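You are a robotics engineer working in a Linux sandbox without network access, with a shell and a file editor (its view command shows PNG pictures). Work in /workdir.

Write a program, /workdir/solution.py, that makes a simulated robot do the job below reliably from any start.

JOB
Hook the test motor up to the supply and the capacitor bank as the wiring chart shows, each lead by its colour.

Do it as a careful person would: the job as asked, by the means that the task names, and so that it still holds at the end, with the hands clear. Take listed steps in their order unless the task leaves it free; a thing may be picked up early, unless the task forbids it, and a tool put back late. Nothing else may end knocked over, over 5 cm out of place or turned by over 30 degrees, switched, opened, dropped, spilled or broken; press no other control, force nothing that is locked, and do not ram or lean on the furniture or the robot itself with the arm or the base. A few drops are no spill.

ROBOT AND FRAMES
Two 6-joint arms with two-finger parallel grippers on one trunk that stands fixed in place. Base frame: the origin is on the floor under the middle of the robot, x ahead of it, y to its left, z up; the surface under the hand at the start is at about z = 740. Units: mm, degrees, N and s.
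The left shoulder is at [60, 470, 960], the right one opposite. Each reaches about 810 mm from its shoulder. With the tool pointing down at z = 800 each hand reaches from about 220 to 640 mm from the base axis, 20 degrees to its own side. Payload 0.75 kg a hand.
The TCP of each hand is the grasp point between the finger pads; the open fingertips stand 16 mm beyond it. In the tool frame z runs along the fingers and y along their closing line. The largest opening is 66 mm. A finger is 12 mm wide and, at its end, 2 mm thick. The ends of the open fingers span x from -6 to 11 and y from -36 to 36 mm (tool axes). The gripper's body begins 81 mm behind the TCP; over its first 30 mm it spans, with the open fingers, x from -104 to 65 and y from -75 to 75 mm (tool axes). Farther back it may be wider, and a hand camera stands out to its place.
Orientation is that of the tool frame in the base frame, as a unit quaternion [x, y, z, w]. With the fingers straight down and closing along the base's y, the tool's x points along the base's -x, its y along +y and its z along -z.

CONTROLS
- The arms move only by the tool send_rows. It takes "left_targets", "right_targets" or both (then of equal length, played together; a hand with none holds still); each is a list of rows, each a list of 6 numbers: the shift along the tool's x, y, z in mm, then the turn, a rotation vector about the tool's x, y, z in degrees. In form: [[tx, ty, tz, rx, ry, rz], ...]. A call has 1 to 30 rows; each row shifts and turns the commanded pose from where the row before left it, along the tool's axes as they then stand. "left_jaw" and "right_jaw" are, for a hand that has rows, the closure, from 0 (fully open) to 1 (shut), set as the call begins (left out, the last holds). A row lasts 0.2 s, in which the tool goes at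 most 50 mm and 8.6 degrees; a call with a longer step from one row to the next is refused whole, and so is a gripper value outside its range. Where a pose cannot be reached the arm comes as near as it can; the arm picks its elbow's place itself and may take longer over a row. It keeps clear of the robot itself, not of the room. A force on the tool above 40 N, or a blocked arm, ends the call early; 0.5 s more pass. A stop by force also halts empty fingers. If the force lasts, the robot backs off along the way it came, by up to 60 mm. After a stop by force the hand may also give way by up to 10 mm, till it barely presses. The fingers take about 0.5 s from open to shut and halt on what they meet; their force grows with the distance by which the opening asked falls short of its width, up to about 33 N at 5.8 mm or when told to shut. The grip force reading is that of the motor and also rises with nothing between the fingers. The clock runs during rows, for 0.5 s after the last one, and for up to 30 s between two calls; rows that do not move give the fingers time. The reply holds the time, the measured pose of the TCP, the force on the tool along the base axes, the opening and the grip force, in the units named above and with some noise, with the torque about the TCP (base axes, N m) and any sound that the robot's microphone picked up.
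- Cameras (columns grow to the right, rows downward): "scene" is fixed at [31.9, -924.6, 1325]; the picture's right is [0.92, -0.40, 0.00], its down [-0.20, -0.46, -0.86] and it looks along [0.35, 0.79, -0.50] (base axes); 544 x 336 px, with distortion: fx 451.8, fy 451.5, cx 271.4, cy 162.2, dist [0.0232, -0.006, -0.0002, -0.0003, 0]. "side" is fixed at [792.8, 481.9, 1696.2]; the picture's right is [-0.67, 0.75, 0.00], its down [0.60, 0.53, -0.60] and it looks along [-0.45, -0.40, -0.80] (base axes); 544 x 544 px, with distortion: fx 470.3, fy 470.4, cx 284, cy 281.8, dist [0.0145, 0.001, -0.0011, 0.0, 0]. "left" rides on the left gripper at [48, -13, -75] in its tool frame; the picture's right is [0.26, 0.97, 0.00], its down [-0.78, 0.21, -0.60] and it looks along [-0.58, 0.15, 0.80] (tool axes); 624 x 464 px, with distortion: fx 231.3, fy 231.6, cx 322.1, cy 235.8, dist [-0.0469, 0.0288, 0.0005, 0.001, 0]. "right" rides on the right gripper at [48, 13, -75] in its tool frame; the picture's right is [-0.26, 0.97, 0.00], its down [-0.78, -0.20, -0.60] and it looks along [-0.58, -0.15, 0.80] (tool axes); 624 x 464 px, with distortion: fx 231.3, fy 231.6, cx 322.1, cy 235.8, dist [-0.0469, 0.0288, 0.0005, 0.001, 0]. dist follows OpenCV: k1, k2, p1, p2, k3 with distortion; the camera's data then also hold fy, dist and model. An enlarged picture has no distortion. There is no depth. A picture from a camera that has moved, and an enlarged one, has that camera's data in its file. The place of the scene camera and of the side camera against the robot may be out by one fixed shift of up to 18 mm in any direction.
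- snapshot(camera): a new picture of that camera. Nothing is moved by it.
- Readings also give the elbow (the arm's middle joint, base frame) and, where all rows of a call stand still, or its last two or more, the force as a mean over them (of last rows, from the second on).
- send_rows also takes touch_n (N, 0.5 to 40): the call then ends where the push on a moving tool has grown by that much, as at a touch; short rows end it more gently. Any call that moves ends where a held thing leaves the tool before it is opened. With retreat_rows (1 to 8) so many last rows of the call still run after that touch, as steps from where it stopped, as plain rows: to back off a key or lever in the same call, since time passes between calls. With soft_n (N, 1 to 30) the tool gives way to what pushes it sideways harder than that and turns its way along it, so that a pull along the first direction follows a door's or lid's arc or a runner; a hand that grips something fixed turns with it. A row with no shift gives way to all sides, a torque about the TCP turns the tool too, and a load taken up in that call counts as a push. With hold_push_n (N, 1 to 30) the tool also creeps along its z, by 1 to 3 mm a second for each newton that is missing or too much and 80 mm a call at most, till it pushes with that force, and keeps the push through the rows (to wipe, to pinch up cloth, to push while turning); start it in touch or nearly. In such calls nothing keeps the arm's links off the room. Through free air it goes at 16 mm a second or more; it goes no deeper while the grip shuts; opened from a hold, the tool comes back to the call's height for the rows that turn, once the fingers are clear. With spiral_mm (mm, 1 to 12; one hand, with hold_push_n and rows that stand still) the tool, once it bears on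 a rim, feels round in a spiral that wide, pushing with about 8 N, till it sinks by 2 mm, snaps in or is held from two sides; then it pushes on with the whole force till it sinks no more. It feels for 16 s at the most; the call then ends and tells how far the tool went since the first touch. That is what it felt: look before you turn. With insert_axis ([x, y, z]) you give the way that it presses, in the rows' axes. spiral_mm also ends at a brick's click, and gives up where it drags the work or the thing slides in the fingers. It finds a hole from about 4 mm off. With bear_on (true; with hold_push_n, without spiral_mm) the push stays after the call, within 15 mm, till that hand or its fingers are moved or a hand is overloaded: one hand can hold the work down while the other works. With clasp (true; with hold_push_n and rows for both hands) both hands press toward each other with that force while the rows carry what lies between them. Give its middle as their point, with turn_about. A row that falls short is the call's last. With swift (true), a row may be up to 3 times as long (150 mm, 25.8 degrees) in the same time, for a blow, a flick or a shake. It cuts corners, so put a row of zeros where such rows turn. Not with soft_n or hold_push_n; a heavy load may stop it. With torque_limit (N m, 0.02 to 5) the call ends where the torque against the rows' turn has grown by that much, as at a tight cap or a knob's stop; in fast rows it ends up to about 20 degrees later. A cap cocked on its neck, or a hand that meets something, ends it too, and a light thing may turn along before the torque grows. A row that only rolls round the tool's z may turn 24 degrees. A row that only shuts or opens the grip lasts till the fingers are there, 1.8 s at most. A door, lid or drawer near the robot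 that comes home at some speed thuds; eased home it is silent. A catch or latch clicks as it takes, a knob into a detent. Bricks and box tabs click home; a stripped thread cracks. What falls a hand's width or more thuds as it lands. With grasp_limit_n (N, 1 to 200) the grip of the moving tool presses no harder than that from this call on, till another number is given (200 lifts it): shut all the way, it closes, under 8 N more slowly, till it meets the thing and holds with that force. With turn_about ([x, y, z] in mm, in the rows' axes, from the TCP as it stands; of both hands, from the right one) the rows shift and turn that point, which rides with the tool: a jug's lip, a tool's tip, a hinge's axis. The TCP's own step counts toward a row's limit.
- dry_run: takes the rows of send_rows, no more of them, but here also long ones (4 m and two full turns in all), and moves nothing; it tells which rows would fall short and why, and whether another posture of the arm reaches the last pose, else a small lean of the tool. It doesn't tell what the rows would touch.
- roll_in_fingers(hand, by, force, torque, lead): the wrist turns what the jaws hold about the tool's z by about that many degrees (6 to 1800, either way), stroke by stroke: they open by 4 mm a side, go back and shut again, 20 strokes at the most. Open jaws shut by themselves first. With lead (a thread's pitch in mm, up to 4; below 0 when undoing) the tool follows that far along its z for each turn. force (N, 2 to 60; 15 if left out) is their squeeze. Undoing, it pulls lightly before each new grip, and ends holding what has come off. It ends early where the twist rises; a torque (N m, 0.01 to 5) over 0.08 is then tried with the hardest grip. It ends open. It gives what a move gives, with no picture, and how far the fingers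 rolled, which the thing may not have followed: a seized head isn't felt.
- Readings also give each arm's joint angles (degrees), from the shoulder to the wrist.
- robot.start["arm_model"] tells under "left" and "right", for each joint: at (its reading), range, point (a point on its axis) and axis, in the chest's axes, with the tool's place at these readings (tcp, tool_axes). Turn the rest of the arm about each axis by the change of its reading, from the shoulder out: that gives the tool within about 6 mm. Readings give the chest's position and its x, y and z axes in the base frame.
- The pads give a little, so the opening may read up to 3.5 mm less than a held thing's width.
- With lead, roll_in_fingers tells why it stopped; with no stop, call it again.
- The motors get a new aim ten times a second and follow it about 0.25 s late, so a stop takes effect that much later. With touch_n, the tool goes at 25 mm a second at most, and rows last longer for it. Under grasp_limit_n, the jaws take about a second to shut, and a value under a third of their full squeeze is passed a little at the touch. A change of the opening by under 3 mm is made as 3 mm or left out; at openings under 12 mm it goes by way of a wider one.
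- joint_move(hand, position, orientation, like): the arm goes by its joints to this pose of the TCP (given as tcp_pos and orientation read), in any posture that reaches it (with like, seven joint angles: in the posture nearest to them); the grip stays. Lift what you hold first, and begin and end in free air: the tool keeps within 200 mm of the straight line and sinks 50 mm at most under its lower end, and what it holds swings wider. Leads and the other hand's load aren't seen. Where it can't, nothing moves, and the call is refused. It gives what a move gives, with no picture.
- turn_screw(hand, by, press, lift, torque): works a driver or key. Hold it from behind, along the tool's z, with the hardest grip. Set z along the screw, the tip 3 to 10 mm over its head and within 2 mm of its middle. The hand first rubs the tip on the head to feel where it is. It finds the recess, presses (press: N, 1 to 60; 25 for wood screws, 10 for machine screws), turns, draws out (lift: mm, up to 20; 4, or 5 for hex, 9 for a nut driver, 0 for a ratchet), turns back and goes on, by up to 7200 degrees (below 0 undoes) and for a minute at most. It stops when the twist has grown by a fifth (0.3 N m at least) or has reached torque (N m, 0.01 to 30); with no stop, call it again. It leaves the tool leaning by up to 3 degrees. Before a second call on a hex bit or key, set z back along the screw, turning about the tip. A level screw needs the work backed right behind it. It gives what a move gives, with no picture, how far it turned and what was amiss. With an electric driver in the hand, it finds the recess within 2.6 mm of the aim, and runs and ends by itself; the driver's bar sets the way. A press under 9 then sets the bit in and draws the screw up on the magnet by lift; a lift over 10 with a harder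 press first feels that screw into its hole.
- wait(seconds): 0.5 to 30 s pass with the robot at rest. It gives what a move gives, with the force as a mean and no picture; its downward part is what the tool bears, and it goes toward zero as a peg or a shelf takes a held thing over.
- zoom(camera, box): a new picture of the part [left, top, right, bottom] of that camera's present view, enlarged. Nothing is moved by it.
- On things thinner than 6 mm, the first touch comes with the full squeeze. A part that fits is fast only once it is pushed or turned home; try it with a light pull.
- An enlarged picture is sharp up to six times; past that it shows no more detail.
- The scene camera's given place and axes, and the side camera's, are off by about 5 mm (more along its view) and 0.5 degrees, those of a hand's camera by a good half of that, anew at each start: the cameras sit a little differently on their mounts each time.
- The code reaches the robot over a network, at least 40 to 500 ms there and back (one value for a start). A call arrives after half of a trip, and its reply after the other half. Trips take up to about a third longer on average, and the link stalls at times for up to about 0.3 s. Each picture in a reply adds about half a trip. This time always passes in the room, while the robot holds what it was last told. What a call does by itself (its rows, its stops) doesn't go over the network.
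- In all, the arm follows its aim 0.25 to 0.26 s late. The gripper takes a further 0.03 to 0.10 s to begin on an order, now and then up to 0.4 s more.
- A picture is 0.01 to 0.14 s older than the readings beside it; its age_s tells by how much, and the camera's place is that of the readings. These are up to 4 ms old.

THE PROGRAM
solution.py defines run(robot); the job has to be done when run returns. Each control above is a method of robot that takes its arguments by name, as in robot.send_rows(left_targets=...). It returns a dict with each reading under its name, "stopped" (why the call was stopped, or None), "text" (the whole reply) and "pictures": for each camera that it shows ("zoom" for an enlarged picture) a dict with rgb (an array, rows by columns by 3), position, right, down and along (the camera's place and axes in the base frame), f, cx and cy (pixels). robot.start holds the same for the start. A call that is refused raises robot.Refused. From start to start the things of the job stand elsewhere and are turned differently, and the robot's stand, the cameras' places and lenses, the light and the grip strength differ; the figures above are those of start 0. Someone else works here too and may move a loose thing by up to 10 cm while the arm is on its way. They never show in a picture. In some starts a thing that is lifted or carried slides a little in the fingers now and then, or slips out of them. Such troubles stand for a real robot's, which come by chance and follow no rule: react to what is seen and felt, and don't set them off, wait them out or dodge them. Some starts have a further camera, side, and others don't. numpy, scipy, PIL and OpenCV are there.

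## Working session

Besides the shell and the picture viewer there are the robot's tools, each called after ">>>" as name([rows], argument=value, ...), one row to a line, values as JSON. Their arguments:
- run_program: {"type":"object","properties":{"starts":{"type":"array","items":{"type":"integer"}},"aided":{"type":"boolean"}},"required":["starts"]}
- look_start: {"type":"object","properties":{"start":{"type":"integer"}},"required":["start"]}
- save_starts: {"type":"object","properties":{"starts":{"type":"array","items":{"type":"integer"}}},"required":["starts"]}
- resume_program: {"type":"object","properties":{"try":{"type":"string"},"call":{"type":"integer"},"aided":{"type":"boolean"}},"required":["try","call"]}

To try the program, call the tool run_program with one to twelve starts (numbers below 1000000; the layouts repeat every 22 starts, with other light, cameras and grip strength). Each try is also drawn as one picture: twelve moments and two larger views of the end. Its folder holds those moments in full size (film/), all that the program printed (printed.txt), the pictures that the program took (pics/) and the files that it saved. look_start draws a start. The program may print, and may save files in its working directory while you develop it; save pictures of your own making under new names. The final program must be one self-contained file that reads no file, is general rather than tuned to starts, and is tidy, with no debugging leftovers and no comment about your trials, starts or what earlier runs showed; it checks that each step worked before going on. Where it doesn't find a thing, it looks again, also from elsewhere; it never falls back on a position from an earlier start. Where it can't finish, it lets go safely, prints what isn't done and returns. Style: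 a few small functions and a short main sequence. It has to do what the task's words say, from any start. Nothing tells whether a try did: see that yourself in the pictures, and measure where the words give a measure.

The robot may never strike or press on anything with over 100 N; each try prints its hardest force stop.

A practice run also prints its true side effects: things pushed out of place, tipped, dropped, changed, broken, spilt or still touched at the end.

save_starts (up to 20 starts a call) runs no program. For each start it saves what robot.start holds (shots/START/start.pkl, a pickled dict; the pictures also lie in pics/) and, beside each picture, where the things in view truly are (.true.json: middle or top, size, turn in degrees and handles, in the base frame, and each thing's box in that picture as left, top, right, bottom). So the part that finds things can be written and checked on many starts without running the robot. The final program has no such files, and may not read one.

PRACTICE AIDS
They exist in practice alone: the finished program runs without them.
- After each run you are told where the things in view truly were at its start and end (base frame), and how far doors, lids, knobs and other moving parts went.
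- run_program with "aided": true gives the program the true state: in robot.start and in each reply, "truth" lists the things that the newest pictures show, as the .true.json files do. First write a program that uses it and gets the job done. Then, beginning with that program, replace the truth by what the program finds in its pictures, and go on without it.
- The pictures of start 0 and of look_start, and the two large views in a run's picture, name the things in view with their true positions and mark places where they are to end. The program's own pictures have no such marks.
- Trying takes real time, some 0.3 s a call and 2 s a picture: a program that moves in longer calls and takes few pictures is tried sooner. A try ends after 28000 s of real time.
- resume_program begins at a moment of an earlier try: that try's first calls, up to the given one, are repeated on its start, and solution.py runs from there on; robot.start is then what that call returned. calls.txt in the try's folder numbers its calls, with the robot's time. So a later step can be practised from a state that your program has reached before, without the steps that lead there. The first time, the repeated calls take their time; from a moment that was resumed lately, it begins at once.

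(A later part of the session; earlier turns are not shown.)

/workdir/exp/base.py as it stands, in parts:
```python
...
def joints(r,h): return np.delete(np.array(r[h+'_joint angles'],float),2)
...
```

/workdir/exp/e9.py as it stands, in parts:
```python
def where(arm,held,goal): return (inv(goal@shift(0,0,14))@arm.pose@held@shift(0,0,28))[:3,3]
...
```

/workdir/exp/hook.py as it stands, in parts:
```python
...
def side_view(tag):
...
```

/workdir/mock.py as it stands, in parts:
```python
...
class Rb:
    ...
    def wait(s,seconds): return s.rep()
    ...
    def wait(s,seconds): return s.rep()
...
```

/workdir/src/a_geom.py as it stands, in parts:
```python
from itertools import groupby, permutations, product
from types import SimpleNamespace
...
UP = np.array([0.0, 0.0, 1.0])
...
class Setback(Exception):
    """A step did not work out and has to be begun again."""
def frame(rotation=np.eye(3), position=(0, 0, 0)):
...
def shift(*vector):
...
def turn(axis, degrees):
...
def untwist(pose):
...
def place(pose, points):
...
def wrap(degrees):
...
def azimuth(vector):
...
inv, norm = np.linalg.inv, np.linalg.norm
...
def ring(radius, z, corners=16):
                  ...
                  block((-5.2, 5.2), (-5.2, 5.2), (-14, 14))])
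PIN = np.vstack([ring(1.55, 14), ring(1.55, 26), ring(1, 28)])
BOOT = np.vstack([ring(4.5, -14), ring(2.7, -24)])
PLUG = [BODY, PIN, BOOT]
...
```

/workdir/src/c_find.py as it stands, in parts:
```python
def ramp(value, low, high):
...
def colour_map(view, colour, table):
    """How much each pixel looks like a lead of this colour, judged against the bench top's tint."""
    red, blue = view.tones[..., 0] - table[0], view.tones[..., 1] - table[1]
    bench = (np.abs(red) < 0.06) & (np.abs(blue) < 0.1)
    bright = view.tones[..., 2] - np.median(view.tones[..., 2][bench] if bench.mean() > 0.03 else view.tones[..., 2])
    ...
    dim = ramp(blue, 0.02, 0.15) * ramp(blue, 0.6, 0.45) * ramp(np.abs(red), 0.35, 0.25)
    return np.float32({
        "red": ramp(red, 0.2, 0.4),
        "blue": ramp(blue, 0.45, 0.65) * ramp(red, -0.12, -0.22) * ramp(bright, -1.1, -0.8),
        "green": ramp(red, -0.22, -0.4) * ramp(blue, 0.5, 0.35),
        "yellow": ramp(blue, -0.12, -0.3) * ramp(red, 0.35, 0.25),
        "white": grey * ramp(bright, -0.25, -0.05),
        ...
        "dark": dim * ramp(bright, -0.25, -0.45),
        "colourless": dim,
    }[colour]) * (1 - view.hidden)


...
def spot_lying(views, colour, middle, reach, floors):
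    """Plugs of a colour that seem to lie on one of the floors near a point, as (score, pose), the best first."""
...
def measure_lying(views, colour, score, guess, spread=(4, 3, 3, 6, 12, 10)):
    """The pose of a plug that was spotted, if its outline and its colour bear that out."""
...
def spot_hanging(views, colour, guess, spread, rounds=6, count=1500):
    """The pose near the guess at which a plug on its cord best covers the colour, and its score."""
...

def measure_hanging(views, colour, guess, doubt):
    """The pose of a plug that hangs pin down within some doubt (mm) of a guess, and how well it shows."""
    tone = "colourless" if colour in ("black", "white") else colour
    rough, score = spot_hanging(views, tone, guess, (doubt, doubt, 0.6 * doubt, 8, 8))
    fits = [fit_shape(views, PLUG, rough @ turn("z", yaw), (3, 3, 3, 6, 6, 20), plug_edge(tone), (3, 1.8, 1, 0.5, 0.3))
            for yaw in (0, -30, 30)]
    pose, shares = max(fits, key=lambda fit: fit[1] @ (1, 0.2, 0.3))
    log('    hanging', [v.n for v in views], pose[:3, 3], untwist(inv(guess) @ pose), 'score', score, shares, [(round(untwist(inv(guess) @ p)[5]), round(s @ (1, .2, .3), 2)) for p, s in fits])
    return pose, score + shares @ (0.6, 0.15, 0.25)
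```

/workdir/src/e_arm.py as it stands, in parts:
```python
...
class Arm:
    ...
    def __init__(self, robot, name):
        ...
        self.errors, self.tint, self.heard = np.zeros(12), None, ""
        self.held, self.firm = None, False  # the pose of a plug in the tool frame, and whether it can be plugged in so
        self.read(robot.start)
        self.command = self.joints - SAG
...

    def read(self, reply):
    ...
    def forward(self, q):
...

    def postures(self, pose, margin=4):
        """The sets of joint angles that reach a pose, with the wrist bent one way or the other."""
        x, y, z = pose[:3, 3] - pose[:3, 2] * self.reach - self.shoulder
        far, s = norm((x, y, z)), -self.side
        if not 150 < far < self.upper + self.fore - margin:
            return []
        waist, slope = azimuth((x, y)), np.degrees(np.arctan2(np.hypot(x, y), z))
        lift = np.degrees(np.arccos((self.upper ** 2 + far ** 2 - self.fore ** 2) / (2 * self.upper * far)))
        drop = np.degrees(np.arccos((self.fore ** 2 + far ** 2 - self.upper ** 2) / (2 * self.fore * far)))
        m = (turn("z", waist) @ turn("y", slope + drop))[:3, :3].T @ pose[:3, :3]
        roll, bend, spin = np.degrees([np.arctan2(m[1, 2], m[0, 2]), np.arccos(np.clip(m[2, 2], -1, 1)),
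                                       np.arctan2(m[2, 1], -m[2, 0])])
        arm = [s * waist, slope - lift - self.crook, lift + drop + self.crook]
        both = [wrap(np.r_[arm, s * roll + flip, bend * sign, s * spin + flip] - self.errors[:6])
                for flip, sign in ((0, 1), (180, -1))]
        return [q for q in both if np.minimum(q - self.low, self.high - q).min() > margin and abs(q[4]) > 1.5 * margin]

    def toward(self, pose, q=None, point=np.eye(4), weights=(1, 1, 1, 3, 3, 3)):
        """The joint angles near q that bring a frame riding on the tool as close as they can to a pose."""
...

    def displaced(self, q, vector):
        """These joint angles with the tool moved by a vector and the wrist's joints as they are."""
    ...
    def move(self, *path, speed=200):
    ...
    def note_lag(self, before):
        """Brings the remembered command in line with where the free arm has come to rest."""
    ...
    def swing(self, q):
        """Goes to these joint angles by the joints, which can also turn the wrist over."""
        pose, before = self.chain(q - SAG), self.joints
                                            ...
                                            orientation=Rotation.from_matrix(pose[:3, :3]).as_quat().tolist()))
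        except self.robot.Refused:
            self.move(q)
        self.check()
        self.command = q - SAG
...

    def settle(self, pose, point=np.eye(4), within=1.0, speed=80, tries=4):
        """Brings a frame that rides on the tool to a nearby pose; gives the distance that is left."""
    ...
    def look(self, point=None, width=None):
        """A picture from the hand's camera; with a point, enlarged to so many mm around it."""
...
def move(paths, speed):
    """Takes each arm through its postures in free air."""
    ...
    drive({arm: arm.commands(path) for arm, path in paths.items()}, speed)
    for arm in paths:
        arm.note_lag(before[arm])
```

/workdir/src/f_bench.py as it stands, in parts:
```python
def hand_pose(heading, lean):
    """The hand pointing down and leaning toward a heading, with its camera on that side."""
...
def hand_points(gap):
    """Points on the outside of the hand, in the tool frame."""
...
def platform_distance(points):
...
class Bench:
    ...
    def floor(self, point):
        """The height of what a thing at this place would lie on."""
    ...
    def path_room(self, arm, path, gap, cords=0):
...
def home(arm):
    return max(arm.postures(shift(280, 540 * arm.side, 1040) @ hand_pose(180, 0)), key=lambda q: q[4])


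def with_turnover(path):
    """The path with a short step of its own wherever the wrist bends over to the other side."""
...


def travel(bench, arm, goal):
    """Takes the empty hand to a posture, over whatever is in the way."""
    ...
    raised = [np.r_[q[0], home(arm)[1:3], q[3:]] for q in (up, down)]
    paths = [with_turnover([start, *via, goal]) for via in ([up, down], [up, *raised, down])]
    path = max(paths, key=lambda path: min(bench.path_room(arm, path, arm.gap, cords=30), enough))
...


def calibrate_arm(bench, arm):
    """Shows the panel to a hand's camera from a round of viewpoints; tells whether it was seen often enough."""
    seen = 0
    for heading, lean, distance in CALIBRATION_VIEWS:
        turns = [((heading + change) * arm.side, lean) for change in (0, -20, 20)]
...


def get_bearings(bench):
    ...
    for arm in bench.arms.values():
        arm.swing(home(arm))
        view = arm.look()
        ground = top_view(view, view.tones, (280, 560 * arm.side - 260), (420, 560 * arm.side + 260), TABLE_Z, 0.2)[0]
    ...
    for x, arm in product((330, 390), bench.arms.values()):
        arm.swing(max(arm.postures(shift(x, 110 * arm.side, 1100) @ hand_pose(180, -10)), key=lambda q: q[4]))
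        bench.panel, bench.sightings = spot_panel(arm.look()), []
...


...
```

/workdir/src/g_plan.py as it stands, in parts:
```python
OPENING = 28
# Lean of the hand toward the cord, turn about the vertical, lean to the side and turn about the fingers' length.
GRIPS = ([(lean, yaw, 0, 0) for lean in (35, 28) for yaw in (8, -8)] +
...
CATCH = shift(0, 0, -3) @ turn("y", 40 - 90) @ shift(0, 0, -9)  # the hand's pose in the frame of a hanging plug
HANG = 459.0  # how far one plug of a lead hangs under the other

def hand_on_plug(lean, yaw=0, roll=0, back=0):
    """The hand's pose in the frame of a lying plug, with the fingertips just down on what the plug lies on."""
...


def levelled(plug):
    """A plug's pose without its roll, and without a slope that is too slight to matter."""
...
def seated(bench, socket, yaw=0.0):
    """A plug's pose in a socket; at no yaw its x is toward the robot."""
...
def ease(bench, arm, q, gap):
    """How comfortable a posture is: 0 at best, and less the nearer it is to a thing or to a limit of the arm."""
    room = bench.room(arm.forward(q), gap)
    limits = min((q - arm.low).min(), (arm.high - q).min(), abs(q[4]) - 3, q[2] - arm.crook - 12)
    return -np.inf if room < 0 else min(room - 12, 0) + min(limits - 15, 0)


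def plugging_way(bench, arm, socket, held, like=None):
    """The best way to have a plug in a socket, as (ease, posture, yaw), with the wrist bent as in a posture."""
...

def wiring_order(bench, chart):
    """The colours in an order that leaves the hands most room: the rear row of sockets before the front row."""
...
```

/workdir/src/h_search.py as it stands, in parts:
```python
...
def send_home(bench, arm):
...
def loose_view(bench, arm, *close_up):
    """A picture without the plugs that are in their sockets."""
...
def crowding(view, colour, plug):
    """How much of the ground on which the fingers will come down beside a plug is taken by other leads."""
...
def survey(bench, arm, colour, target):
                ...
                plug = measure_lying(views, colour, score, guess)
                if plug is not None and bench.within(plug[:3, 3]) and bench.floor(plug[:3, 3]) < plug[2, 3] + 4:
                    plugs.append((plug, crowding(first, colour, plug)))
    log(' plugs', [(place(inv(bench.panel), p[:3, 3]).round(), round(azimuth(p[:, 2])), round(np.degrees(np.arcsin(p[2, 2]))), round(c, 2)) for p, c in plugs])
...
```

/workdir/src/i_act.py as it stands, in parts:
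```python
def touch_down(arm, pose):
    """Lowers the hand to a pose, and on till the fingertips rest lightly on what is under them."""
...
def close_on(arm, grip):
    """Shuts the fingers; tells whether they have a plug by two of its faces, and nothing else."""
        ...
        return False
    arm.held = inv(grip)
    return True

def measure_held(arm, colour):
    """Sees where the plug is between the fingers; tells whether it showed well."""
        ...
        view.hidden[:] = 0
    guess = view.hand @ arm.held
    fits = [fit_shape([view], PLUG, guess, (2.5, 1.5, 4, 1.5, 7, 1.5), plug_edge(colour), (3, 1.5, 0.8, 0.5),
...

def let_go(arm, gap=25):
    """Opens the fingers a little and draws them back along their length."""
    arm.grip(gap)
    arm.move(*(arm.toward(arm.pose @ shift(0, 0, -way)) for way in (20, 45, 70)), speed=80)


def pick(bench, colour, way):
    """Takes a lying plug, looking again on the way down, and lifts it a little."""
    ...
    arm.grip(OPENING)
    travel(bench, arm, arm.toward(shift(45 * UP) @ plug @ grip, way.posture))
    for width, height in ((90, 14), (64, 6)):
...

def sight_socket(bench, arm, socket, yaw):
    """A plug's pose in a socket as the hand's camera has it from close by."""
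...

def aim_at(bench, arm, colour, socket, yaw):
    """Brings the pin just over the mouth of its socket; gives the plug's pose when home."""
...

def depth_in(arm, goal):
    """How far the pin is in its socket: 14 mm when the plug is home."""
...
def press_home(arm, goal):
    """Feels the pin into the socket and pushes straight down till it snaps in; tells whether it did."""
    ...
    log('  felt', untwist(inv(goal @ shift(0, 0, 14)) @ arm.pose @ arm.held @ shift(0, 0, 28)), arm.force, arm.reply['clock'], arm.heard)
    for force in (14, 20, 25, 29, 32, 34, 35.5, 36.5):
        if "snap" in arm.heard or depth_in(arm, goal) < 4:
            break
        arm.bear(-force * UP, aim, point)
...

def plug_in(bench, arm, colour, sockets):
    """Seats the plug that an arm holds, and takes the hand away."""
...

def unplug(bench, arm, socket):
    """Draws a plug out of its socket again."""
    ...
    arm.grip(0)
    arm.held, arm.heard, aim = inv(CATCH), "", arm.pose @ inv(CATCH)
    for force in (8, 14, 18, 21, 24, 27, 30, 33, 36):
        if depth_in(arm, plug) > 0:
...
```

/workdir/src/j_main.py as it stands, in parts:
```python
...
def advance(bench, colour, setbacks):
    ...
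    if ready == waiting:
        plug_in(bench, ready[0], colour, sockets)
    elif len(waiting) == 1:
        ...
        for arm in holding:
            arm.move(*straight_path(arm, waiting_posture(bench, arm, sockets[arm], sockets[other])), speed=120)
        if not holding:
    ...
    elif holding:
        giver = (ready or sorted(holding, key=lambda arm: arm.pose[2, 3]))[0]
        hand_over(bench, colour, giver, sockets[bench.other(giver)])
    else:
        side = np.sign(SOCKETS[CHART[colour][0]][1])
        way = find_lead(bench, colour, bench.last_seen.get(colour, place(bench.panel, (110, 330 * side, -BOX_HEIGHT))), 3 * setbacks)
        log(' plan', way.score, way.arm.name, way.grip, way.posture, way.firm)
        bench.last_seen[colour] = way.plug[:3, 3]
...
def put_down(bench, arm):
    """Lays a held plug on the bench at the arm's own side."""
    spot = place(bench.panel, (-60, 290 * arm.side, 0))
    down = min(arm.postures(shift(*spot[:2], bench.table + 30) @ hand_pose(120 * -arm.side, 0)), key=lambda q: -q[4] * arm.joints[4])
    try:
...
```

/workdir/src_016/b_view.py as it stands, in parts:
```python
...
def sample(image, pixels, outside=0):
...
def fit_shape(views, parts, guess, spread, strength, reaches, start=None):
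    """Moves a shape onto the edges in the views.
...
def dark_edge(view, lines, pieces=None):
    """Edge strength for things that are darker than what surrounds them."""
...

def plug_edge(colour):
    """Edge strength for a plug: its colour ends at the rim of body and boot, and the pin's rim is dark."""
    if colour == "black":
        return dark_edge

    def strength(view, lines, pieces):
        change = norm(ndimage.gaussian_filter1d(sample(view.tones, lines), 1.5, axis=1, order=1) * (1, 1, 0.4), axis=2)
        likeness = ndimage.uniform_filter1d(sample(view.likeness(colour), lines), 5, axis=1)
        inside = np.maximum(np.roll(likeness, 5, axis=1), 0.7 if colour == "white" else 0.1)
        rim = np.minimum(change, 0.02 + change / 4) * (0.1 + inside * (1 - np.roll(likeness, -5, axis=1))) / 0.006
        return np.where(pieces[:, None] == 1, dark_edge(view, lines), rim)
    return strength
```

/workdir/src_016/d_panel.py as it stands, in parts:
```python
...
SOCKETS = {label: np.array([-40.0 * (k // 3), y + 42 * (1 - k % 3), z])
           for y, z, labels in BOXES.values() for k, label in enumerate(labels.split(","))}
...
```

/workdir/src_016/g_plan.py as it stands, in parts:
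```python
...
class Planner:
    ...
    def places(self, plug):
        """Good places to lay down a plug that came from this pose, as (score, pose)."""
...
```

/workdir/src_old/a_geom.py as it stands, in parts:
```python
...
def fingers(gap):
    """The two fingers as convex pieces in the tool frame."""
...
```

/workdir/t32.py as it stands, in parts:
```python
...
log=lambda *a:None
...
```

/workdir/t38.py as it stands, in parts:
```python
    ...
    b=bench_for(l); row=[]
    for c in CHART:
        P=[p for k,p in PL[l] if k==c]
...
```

View /workdir/v/a.png

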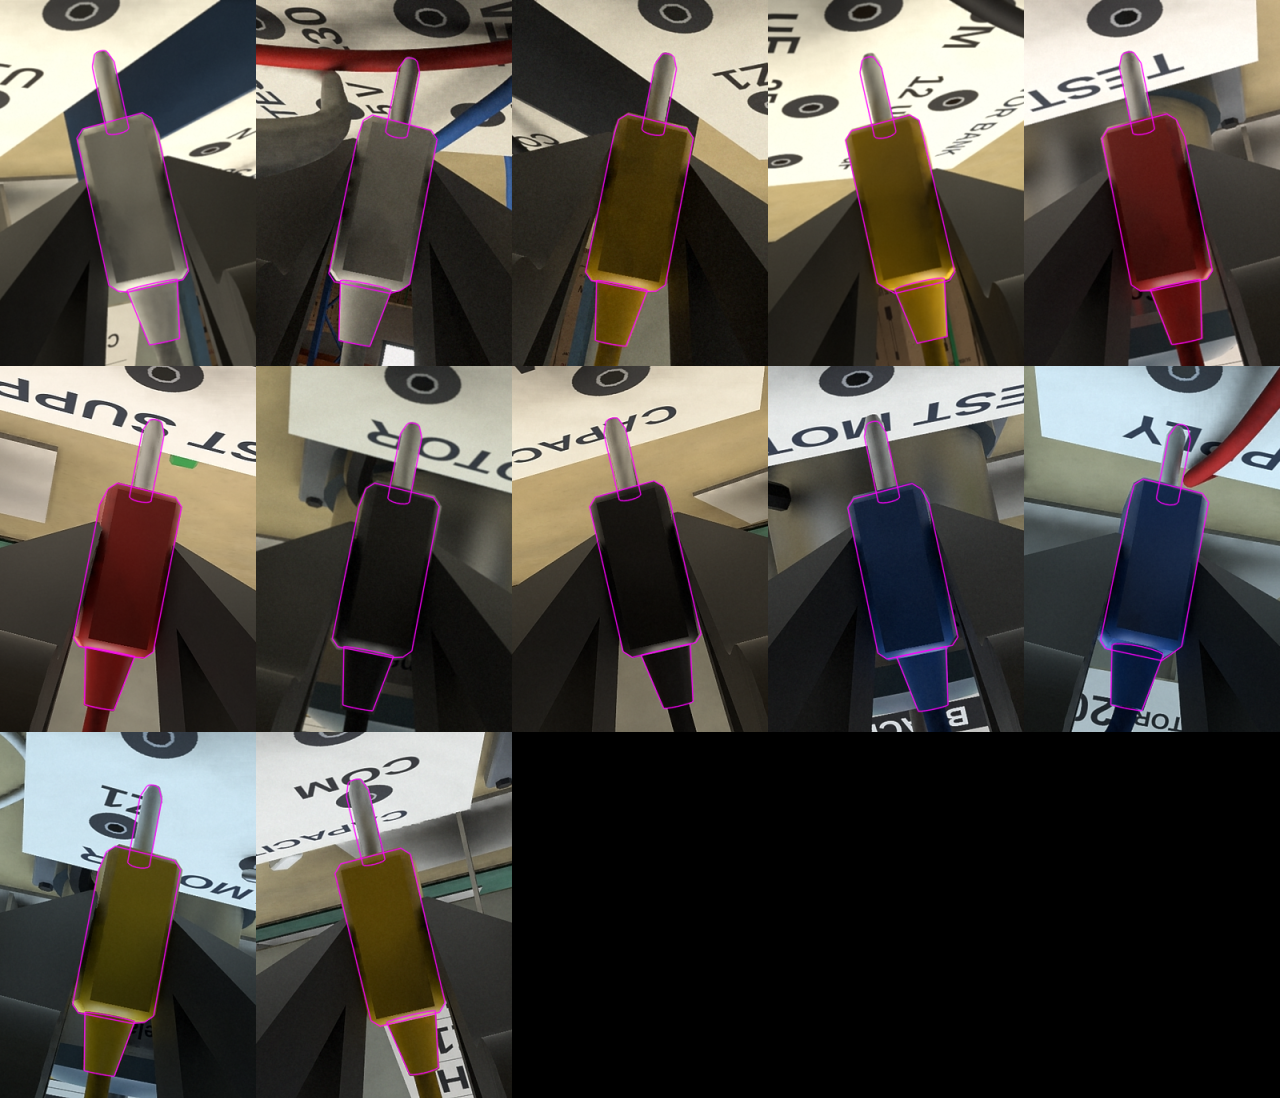

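```bash
cd /workdir && cp -r src src_020 && python3 - <<'E'
def sub(p,a,b,n=1):
    s=open('src/'+p).read(); assert s.count(a)>=1,(p,a); open('src/'+p,'w').write(s.replace(a,b) if n==0 else s.replace(a,b,n))
def cut(p,a,b,new=''):
    s=open('src/'+p).read(); i=s.index(a); j=s.index(b,i) if b else len(s); open('src/'+p,'w').write(s[:i]+new+s[j:])
sub('a_geom.py','from itertools import groupby, permutations, product','from itertools import permutations, product')
sub('a_geom.py','PIN = np.vstack([ring(1.55, 14), ring(1.55, 26), ring(1, 28)])','PIN = np.vstack([ring(2, 14), ring(2, 26), ring(1.2, 28)])')
cut('b_view.py','def plug_edge',None,'''def plug_edge(colour):
    """Edge strength for a plug: its colour ends at the rim of body and boot, and the bare pin has any rim."""
    def strength(view, lines, pieces):
        change = norm(ndimage.gaussian_filter1d(sample(view.tones, lines), 1.5, axis=1, order=1) * (1, 1, 0.4), axis=2)
        rim = np.minimum(change, 0.02 + change / 4) / 0.006
        likeness = ndimage.uniform_filter1d(sample(view.likeness(colour), lines), 5, axis=1)
        inside = np.maximum(np.roll(likeness, 5, axis=1), 0.7 if colour == "white" else 0.1)
        body = dark_edge(view, lines) if colour == "black" else rim * (0.1 + inside * (1 - np.roll(likeness, -5, axis=1)))
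        return np.where(pieces[:, None] == 1, 0.9 * rim, body)
    return strength
''')
sub('c_find.py','''        "blue": ramp(blue, 0.45, 0.65) * ramp(red, -0.12, -0.22) * ramp(bright, -1.1, -0.8),
''','''        "blue": bluish * ramp(bright, -1.1, -0.8),  # the supply's sides are a darker blue
''')
sub('c_find.py','''    return np.float32({
''','''    bluish = ramp(blue, 0.45, 0.65) * ramp(red, -0.12, -0.22)
    return np.float32({
''')
sub('c_find.py','''        "colourless": dim,
''','''        "colourless": dim,
        "bluish": bluish,
''')
cut('c_find.py','def measure_hanging',None,'''def measure_hanging(views, colour, guess, doubt):
    """The pose of a plug that hangs pin down within some doubt (mm) of a guess, and how well it shows."""
    tone = {"black": "colourless", "white": "colourless", "blue": "bluish"}.get(colour, colour)
    rough, score = spot_hanging(views, tone, guess, (*doubt, 5, 5))
    fits = [fit_shape(views, PLUG, rough @ turn("z", yaw), (1.5, 3, 1.5, 5, 3, 15), plug_edge(tone), (3, 1.8, 1, 0.5, 0.3))
            for yaw in (0, -30, 30)]
    pose, shares = max(fits, key=lambda fit: fit[1] @ (1, 0.2, 0.3))
    log('    hanging', [v.n for v in views], pose[:3, 3], untwist(inv(guess) @ pose), 'score', score, shares)
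    return pose, score + shares @ (0.6, 0.15, 0.25)
''')
# arm
cut('e_arm.py','    def postures','    def toward','''    def postures(self, pose, margin=4):
        """The joint angles that reach a pose with the wrist bent forward, in a list that is empty if there are none."""
        x, y, z = pose[:3, 3] - pose[:3, 2] * self.reach - self.shoulder
        far, s = norm((x, y, z)), -self.side
        if not 150 < far < self.upper + self.fore - margin:
            return []
        waist, slope = azimuth((x, y)), np.degrees(np.arctan2(np.hypot(x, y), z))
        lift = np.degrees(np.arccos((self.upper ** 2 + far ** 2 - self.fore ** 2) / (2 * self.upper * far)))
        drop = np.degrees(np.arccos((self.fore ** 2 + far ** 2 - self.upper ** 2) / (2 * self.fore * far)))
        m = (turn("z", waist) @ turn("y", slope + drop))[:3, :3].T @ pose[:3, :3]
        roll, bend, spin = np.degrees([np.arctan2(m[1, 2], m[0, 2]), np.arccos(np.clip(m[2, 2], -1, 1)),
                                       np.arctan2(m[2, 1], -m[2, 0])])
        q = wrap(np.array([s * waist, slope - lift - self.crook, lift + drop + self.crook, s * roll, bend, s * spin])
                 - self.errors[:6])
        return [q] if np.minimum(q - self.low, self.high - q).min() > margin and q[4] > 1.5 * margin else []

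''')
sub('e_arm.py','''        """Goes to these joint angles by the joints, which can also turn the wrist over."""''','''        """Goes to these joint angles by the joints, whichever way the wrist is bent."""''')
sub('e_arm.py','''        except self.robot.Refused:
            self.move(q)
''','''        except self.robot.Refused as refusal:
            raise Setback(refusal) from None
''')
sub('e_arm.py','''    for arm in paths:
        arm.note_lag(before[arm])
''','''    for arm, path in paths.items():
        arm.note_lag(before[arm])
        if np.abs(arm.joints - path[-1]).max() > 60:
            log('  flipped', arm.joints, path[-1])
            arm.swing(path[-1])
''')
sub('e_arm.py','''        self.held, self.firm = None, False  # the pose of a plug in the tool frame, and whether it can be plugged in so
''','''        self.held, self.meant = None, None  # a plug's pose in the tool frame, as last seen and as the grip was meant
        self.firm = False  # whether the grip is one for plugging in
''')
# bench
sub('f_bench.py','''    return max(arm.postures(shift(280, 540 * arm.side, 1040) @ hand_pose(180, 0)), key=lambda q: q[4])''','''    return arm.postures(shift(280, 540 * arm.side, 1040) @ hand_pose(180, 0))[0]''')
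cut('f_bench.py','def with_turnover','def travel')
cut('f_bench.py','    paths = [with_turnover','\n\n\ndef calibrate_arm','''    path = max(([up, down, goal], [up, *raised, down, goal]),
               key=lambda path: min(bench.path_room(arm, [start, *path], arm.gap, cords=30), enough))
    arm.move(*path, speed=240)''')
sub('f_bench.py','''        arm.swing(home(arm))
''','''        arm.move(home(arm))
''')
sub('f_bench.py','''        arm.swing(max(arm.postures(shift(x, 110 * arm.side, 1100) @ hand_pose(180, -10)), key=lambda q: q[4]))''','''        arm.move(*arm.postures(shift(x, 110 * arm.side, 1100) @ hand_pose(180, -10)))''')
# plan
cut('g_plan.py','# Lean of the hand','CATCH =','''# Lean of the hand toward the cord, turn about the vertical and lean to the side.
GRIPS = list(product((35, 28), (8, -8), (0,))) + list(product((35, 28, 15, 0, -20, -35), (0,), (0, 12, -12, 26, -26)))
''')
cut('g_plan.py','def hand_on_plug','    tips =','''def hand_on_plug(lean, yaw=0, roll=0):
    """The hand's pose in the frame of a lying plug, with the fingertips just down on what the plug lies on."""
    pose = shift(0, 0, -3) @ turn("x", yaw) @ turn("z", roll) @ turn("y", lean - 90) @ shift(0, 0, -11.5)
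''')
sub('g_plan.py','abs(q[4]) - 3','q[4] - 3')
cut('g_plan.py','def plugging_way','def wiring_order','''def plugging_way(bench, arm, socket, held):
    """The best way to have a plug in a socket, as (ease, posture, yaw)."""
    best = (-np.inf, None, None)
    for yaw in range(-70, 71, 10):
        hand = seated(bench, socket, yaw) @ inv(held)
        sinking = platform_distance(place(shift(-40 * UP) @ hand, hand_points(12))).min()  # a push aims that much lower
        for q, above in product(arm.postures(hand), arm.postures(shift(25 * UP) @ hand)):
            if np.abs(q - above).max() < 40:
                score = ease(bench, arm, q, 24) - abs(yaw) / 16 + min(sinking - 12, 0)
                best = max(best, (score, q, yaw), key=lambda way: way[0])
    return best


def taking_ways(bench, plug):
    """Ways to take a lying plug; best are those in which it can be plugged in without a change of grip."""
    ways = []
    for arm, (lean, yaw, roll) in product(bench.arms.values(), GRIPS):
        for q in arm.postures(plug @ hand_on_plug(lean, yaw, roll)):
            score = ease(bench, arm, q, OPENING) - (abs(yaw) + abs(roll)) / 3
            score += (lean - 35) / 2 if lean >= 28 else -18 - abs(lean - 15) / 8
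            ways.append(SimpleNamespace(score=score, arm=arm, plug=plug, grip=(lean, yaw, roll), posture=q))
    return [way for way in ways if way.score > -np.inf]


def meeting_place(bench, giver, offset=(0, 0, 0)):
    """Where the lower plug of a raised lead is to hang, over the bare strip in front of the boxes.

    An offset is counted away from the robot, toward the giver's side and up.
    """
    return np.array([place(bench.panel, (-125, 0, 0))[0] + offset[0], (50 + offset[1]) * giver.side,
                     bench.table + 178 + offset[2]])


def hanging(arm, position):
    """The pose of a plug that hangs pin down, facing an arm's side."""
    return shift(position) @ turn("z", -90 * arm.side) @ turn("y", 180)


def facing_posture(arm, position):
    """The posture in which a hand points to the other's side and has a plug that hangs at a position in its fingers."""
    return arm.toward(hanging(arm, position) @ CATCH, np.array([40.0, 20, 110, 50, 45, -80]))


def raised_posture(bench, arm):
    """The posture in which the held plug stands pin up, with the other end of its lead at the meeting place."""
    for tilt in (0, 20, 40, 60, 80):
        for q in arm.postures(shift(meeting_place(bench, arm, HANG * UP)) @ turn("z", 180) @ turn("y", -tilt) @ inv(arm.held)):
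            return q
    raise Setback("the lead cannot be raised")


def upright(arm, q, position):
    """The posture with the fingers straight down at a position and the hand rolled as in another posture."""
    q = np.r_[q[:3], 0, 0, np.clip(q[3] + q[5], -170, 170)]
    for _ in range(4):
        q[4] = np.clip(180 - q[1] - q[2], 15, 120)
        q = arm.displaced(q, position - arm.forward(q)[:3, 3])
    return q


def straight_path(arm, goal):
    """Postures that turn the wrist evenly on a straight way to a goal."""
    a, b = arm.pose[:3, 3], arm.forward(goal)[:3, 3]
    steps = [(arm.joints + share * (goal - arm.joints), a + share * (b - a)) for share in np.linspace(0, 1, 7)[1:-1]]
    return [arm.displaced(q, point - arm.forward(q)[:3, 3]) for q, point in steps] + [goal]


''')
sub('h_search.py','''                    plugs.append((plug, crowding(first, colour, plug)))''','''                    height = plug[2, 3] - bench.floor(plug[:3, 3]) - 7
                    plugs.append((shift(-height * UP * (height < 7)) @ plug, crowding(first, colour, plug)))''')
sub('h_search.py','bench.floor(plug[:3, 3]) < plug[2, 3] + 4:','bench.floor(plug[:3, 3]) < plug[2, 3] + 5:')
# act
sub('i_act.py','''    arm.held = inv(grip)
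''','''    arm.held = arm.meant = inv(grip)
''')
cut('i_act.py','    guess = view.hand @ arm.held','\n\n\ndef let_go','''    edge, meant = plug_edge("bluish" if colour == "blue" else colour), view.hand @ arm.meant
    fits = [fit_shape([view], PLUG, meant, (2.5, 1.5, 4, 1.5, 5, 1.5), edge, (3, 1.5, 0.8, 0.5, 0.3),
                      view.hand @ arm.held @ shift(x, 0, z)) for x, z in product((0, -4, 4), (0, -5, 5))]
    pose, shares = max(fits, key=lambda fit: fit[1] @ (1, 0.6, 0.5))
    log('  held', view.n, untwist(inv(meant) @ pose), shares, arm.gap)
    if shares @ (1, 0.6, 0.5) < 0.7:
        return False
    arm.held = inv(view.hand) @ pose
    return True''')
sub('i_act.py','for way in (20, 45, 70))','for way in (20, 45, 70, 95))')
cut('i_act.py','def pick(','def sight_socket','''def hover(hand, height):
    """A hand's pose raised within the plane between its fingers."""
    way = UP - hand[2, 1] * hand[:3, 1]
    return shift(height * way / way[2]) @ hand


def pick(bench, colour, way):
    """Takes a lying plug, looking again on the way down, and lifts it a little."""
    arm, plug, grip = way.arm, way.plug, hand_on_plug(*way.grip)
    send_home(bench, bench.other(arm))
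    arm.grip(OPENING)
    travel(bench, arm, arm.toward(hover(plug @ grip, 40), way.posture))
    arm.settle(hover(plug @ grip, 40), within=3, tries=1)
    for width, height in ((90, 14), (64, 6)):
        views = [loose_view(bench, arm, plug[:3, 3], width)]
        spots = spot_lying(views, colour, plug[:3, 3], 40, [plug[2, 3] - 6.5])
        spots = [s for s in spots if norm((s[1] - plug)[:3, 3]) < 12 and s[1][:3, 2] @ plug[:3, 2] > 0.7]
        score, middle = (spots[0][0], spots[0][1][:3, 3]) if spots else (0.7, plug[:3, 3])
        seen = measure_lying(views, colour, score, frame(plug[:3, :3], middle), (1.5, 3, 3, 6, 4, 8))
        log('  hover', views[0].n, None if seen is None else untwist(inv(way.plug) @ seen))
        if seen is None:
            raise Setback("the plug is not where it was")
        plug = levelled(seen)
        arm.settle(hover(plug @ grip, height), within=height / 4)
    touch_down(arm, plug @ grip)
    for _ in range(2):
        if close_on(arm, hand_on_plug(way.grip[0])):
            arm.move(arm.displaced(arm.joints, 45 * UP), speed=80)
            arm.firm = way.grip[0] >= 28 and measure_held(arm, colour)
            return
        arm.grip(OPENING)
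        arm.move(arm.displaced(arm.joints, 4.5 * UP), speed=30)
    raise Setback("the fingers did not close on the plug alone")


def roll_over(arm, position, posture):
    """Rolls the hand as it is to be in a posture, with the fingers down so that the cord stays clear of the gripper."""
    arm.move(*straight_path(arm, upright(arm, arm.joints, position)), upright(arm, posture, position), speed=150)
    side_view('rolled')


def lift_clear(bench, arm):
    """Lifts a lead by its plug till it hangs free, circling once so that it sheds any lead that lay on it."""
    top, spot = raised_posture(bench, arm), np.r_[arm.pose[:2, 3] - (50, 0), bench.table + HANG + 65]
    roll_over(arm, spot - 230 * UP, top)
    circle = [arm.displaced(top, spot + point - arm.forward(top)[:3, 3]) for point in [0, *ring(60, 0, 8) * (-1, 1, 1), 0]]
    arm.move(*straight_path(arm, circle[0]), speed=130)
    side_view('lifted')
    arm.move(*circle[1:], arm.displaced(circle[0], 110 * UP), speed=200)
    side_view('circled')


def catch(arm, colour, position):
    """Takes a plug that hangs about at a position, after looking at it from three places."""
    plug, views = hanging(arm, position), []
    arm.move(arm.toward(plug @ shift(55, 0, -50) @ CATCH), speed=80)
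    for width, doubt, offset in ((170, (10, 18, 3), (55, -35 * arm.side, -40)), (110, (12, 4, 4), (32, 0, -32)),
                                 (80, (3, 2, 2), (14, 0, -12))):
        views.append(arm.look(plug[:3, 3], width))
        seen, quality = measure_hanging(views, colour, plug, doubt)
        if quality < 1.1:
            raise Setback("the hanging plug is not in sight")
        plug = hanging(arm, seen[:3, 3])
        arm.move(arm.toward(plug @ shift(offset) @ CATCH), speed=80)
    plug = plug @ turn("z", np.clip(untwist(inv(plug) @ seen)[5], -30, 30) / 2)
    arm.settle(plug @ CATCH, within=1.2, speed=50, tries=3)
    log('  catch', untwist(inv(plug @ CATCH) @ arm.pose), arm.joints)
    if not close_on(arm, CATCH):
        let_go(arm, 36)
        raise Setback("the fingers did not close on the hanging plug")
    arm.firm = True


def change_places(bench, giver, taker):
    """Raises the plug that one hand holds while the other brings its plug down under it and lets it hang."""
    aside = facing_posture(taker, meeting_place(bench, taker, (30, 230, 70)))
    middle = giver.displaced(giver.joints, meeting_place(bench, giver, (0, -80, 30)) - giver.pose[:3, 3])
    move({giver: straight_path(giver, middle), taker: straight_path(taker, aside)}, 150)
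    top, under = raised_posture(bench, giver), facing_posture(taker, meeting_place(bench, giver, 12 * UP))
    roll_over(giver, meeting_place(bench, giver, (20, -60, 240)), top)
    move({giver: straight_path(giver, top), taker: straight_path(taker, under)}, 120)
    side_view('changed')
    let_go(taker, 36)


def hand_over(bench, colour, giver):
    """Raises a lead by the plug that one hand holds, has the other take the lower plug afresh, and comes down again."""
    taker = bench.other(giver)
    if taker.held is not None:
        change_places(bench, giver, taker)
    else:
        if giver.pose[2, 3] < bench.table + HANG:
            lift_clear(bench, giver)
        taker.grip(36)
        travel(bench, taker, facing_posture(taker, meeting_place(bench, giver, (0, -70, 50))))
        giver.move(*straight_path(giver, raised_posture(bench, giver)), speed=150)
    giver.read(giver.robot.wait(seconds=7))
    if giver.gap < 2:
        raise Setback("the lead has slipped out of the fingers")
    catch(taker, colour, (giver.pose @ giver.held)[:3, 3] - HANG * UP)
    aside = giver.postures(shift(meeting_place(bench, giver, (110, 240, 70))) @ hand_pose(180, -45))[0]
    roll_over(giver, meeting_place(bench, giver, (60, 190, 220)), aside)
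    giver.move(*straight_path(giver, aside), speed=150)
    side_view('aside')


def can_plug(bench, arm, socket):
    return arm.firm and plugging_way(bench, arm, socket, arm.held)[0] > -35


def waiting_posture(bench, arm, other_socket):
    """Where a hand keeps its plug while the other works at its socket: aside and behind, with the cord slack."""
    return arm.displaced(arm.joints, place(bench.panel, SOCKETS[other_socket] + (50, 280 * arm.side, 130)) - arm.pose[:3, 3])


def carry_over(bench, arm, socket):
    """Brings a held plug over its socket, so that the slack of its cord falls to the rear; gives its yaw."""
    other = bench.other(arm)
    score, q, yaw = plugging_way(bench, arm, socket, arm.held)
    log('  carry', socket, arm.joints, q, yaw, score)
    if other.held is None:
        hand = arm.forward(q)
        behind = shift(hand[:3, 3] + (45, 0, 110)) @ turn("y", 25) @ frame(hand[:3, :3])
        arm.move(*straight_path(arm, arm.toward(behind, q)), arm.displaced(q, 65 * UP), speed=120)
    else:
        move({arm: straight_path(arm, arm.displaced(q, 100 * UP)),
              other: straight_path(other, waiting_posture(bench, other, socket))}, 150)
    side_view('carried')
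    return yaw


''')
cut('i_act.py','def aim_at','def depth_in','''def aim_at(bench, arm, colour, socket, yaw, offset):
    """Brings the pin just over the mouth of its socket, or an offset (mm) toward the camera; gives the plug's pose when home."""
    goal, seen = seated(bench, socket, yaw), False
    for height in (24, 9):
        arm.settle(goal @ shift(0, 0, 14 - height), arm.held @ shift(0, 0, 28), within=height / 5, tries=3)
        seen |= measure_held(arm, colour)
        goal = sight_socket(bench, arm, socket, yaw)
    if not seen:
        arm.firm = False
        raise Setback("the plug does not show between the fingers")
    arm.settle(goal @ shift(offset, 0, 11), arm.held @ shift(0, 0, 28), within=1.0, speed=30, tries=3)
    return goal


''')
sub('i_act.py','''    for force in (14, 20, 25, 29, 32, 34, 35.5, 36.5):
        if "snap" in arm.heard or depth_in(arm, goal) < 4:
''','''    if depth_in(arm, goal) < 4:
        return False
    for force in (14, 20, 25, 29, 32, 34, 35.5, 36.5):
        if "snap" in arm.heard:
''')
cut('i_act.py','def plug_in','def unplug','''def plug_in(bench, arm, colour, socket):
    """Seats the plug that an arm holds, and takes the hand away."""
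    yaw = carry_over(bench, arm, socket)
    for offset in (-1.4, -3.6, 0.8, -1.4):  # the picture tells least about the pin's distance from the camera
        if press_home(arm, aim_at(bench, arm, colour, socket, yaw, offset)):
            bench.filled[socket] = yaw
            log(' seated', socket)
            let_go(arm)
            side_view('released')
            send_home(bench, arm)
            return
        arm.move(arm.displaced(arm.joints, 25 * UP), speed=40)
    arm.firm = False
    raise Setback("the plug does not go in")


''')
sub('i_act.py','''    arm.held, arm.heard, aim = inv(CATCH), "", arm.pose @ inv(CATCH)
''','''    arm.held = arm.meant = inv(CATCH)
    aim = arm.pose @ arm.held
''')
sub('j_main.py','plug_in(bench, ready[0], colour, sockets)','plug_in(bench, ready[0], colour, sockets[ready[0]])')
sub('j_main.py','waiting_posture(bench, arm, sockets[arm], sockets[other])','waiting_posture(bench, arm, sockets[other])')
sub('j_main.py','''        giver = (ready or sorted(holding, key=lambda arm: arm.pose[2, 3]))[0]
        hand_over(bench, colour, giver, sockets[bench.other(giver)])
''','''        hand_over(bench, colour, (ready or sorted(holding, key=lambda arm: arm.pose[2, 3]))[0])
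''')
sub('j_main.py',', way.posture, way.firm)',', way.posture)')
sub('j_main.py','''min(arm.postures(shift(*spot[:2], bench.table + 30) @ hand_pose(120 * -arm.side, 0)), key=lambda q: -q[4] * arm.joints[4])''','''upright(arm, arm.joints, np.r_[spot[:2], bench.table + 30])''')
sub('j_main.py','''    spot = place(bench.panel, (-60, 290 * arm.side, 0))''','''    spot = place(bench.panel, (-60, 330 * arm.side, 0))''')
E
sed -i 's/for c in CHART:/for c in CHART:/' t38.py; cat t32.py | head -40
```

```text
from dev import *
import re
L=[]
for s in (22,27,30):
    seen=set()
    for l in open(f'runs/016_start{s}/log.txt'):
        m=re.match(r'    lying (\w+) \[([\d, ]+)\] \[(.*?)\] (\S+) tilt (\S+) score (\S+)',l)
        if not m: continue
        c,ns=m[1],tuple(map(int,m[2].split(',')))
        if ns in seen or float(m[6])<1.15 and c not in('black','white'): continue
        seen.add(ns); L.append((s,c,ns,lying(list(map(float,m[3].split())),float(m[4])),float(m[6])))
log=lambda *a:None
ims=[]; cnt={}
for s,c,ns,p,sc in L:
    cnt[s,c]=cnt.get((s,c),0)+1
    if cnt[s,c]>(7 if c in('black','white') else 2): continue
    vs=[loadv(f'016_start{s}',n) for n in ns]
    out=[]
    for cc in {c,'black','white'}:
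        sp=spot_lying(vs,cc,p[:3,3],25,[p[2,3]-6.5]); r=measure_lying(vs,cc,*sp[0]) if sp else None
        if r is not None: out.append(cc)
    im=crop(vs[-1],vs[-1].picture['rgb'][...,::-1].copy(),p[:3,3],36,124)
    cv2.putText(im,f'{c[:3]}>'+','.join(o[:3] for o in out),(1,11),0,.42,(255,0,255),1); cv2.putText(im,'%.1f'%filled_with(vs,'dark',p,BOOT*(.7,.7,1)),(1,120),0,.42,(255,0,255),1); ims.append(im)
cv2.imwrite('v/a.png',mont(ims,10))
```

```bash
cd /workdir && ls && ls src && wc -l src/* && cat mk.sh
```

```text
U2.pkl
__pycache__
brief.sh
cal.pkl
col.py
dev.py
exp
fing.py
geo.py
lay.py
mk.sh
mock.py
mont.py
obs.pkl
ortho.py
ov.py
pics
plugs.pkl
runs
shots
show.py
solution.py
src
src_015
src_016
src_020
src_old
start0
t1.py
t10.py
t11.py
t12.py
t13.py
t14.py
t15.py
t16.py
t17.py
t18.py
t19.py
t2.py
t20.py
t21.py
t22.py
t23.py
t24.py
t25.py
t26.py
t27.py
t28.py
t29.py
t3.py
t30.py
t31.py
t32.py
t33.py
t34.py
t35.py
t36.py
t37.py
t38.py
t39.py
t4.py
t40.py
t5.py
t6.py
t7.py
t8.py
t9.py
tips.pkl
v
a_geom.py
b_view.py
c_find.py
d_panel.py
e_arm.py
f_bench.py
g_plan.py
h_search.py
i_act.py
j_main.py
   82 src/a_geom.py
  151 src/b_view.py
  128 src/c_find.py
   51 src/d_panel.py
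  209 src/e_arm.py
  175 src/f_bench.py
  121 src/g_plan.py
   82 src/h_search.py
  269 src/i_act.py
   94 src/j_main.py
 1362 total
#!/bin/bash
cd /workdir; cat src/[a-y]_*.py exp/hook.py "$@" > solution.py; python3 -m py_compile solution.py
```

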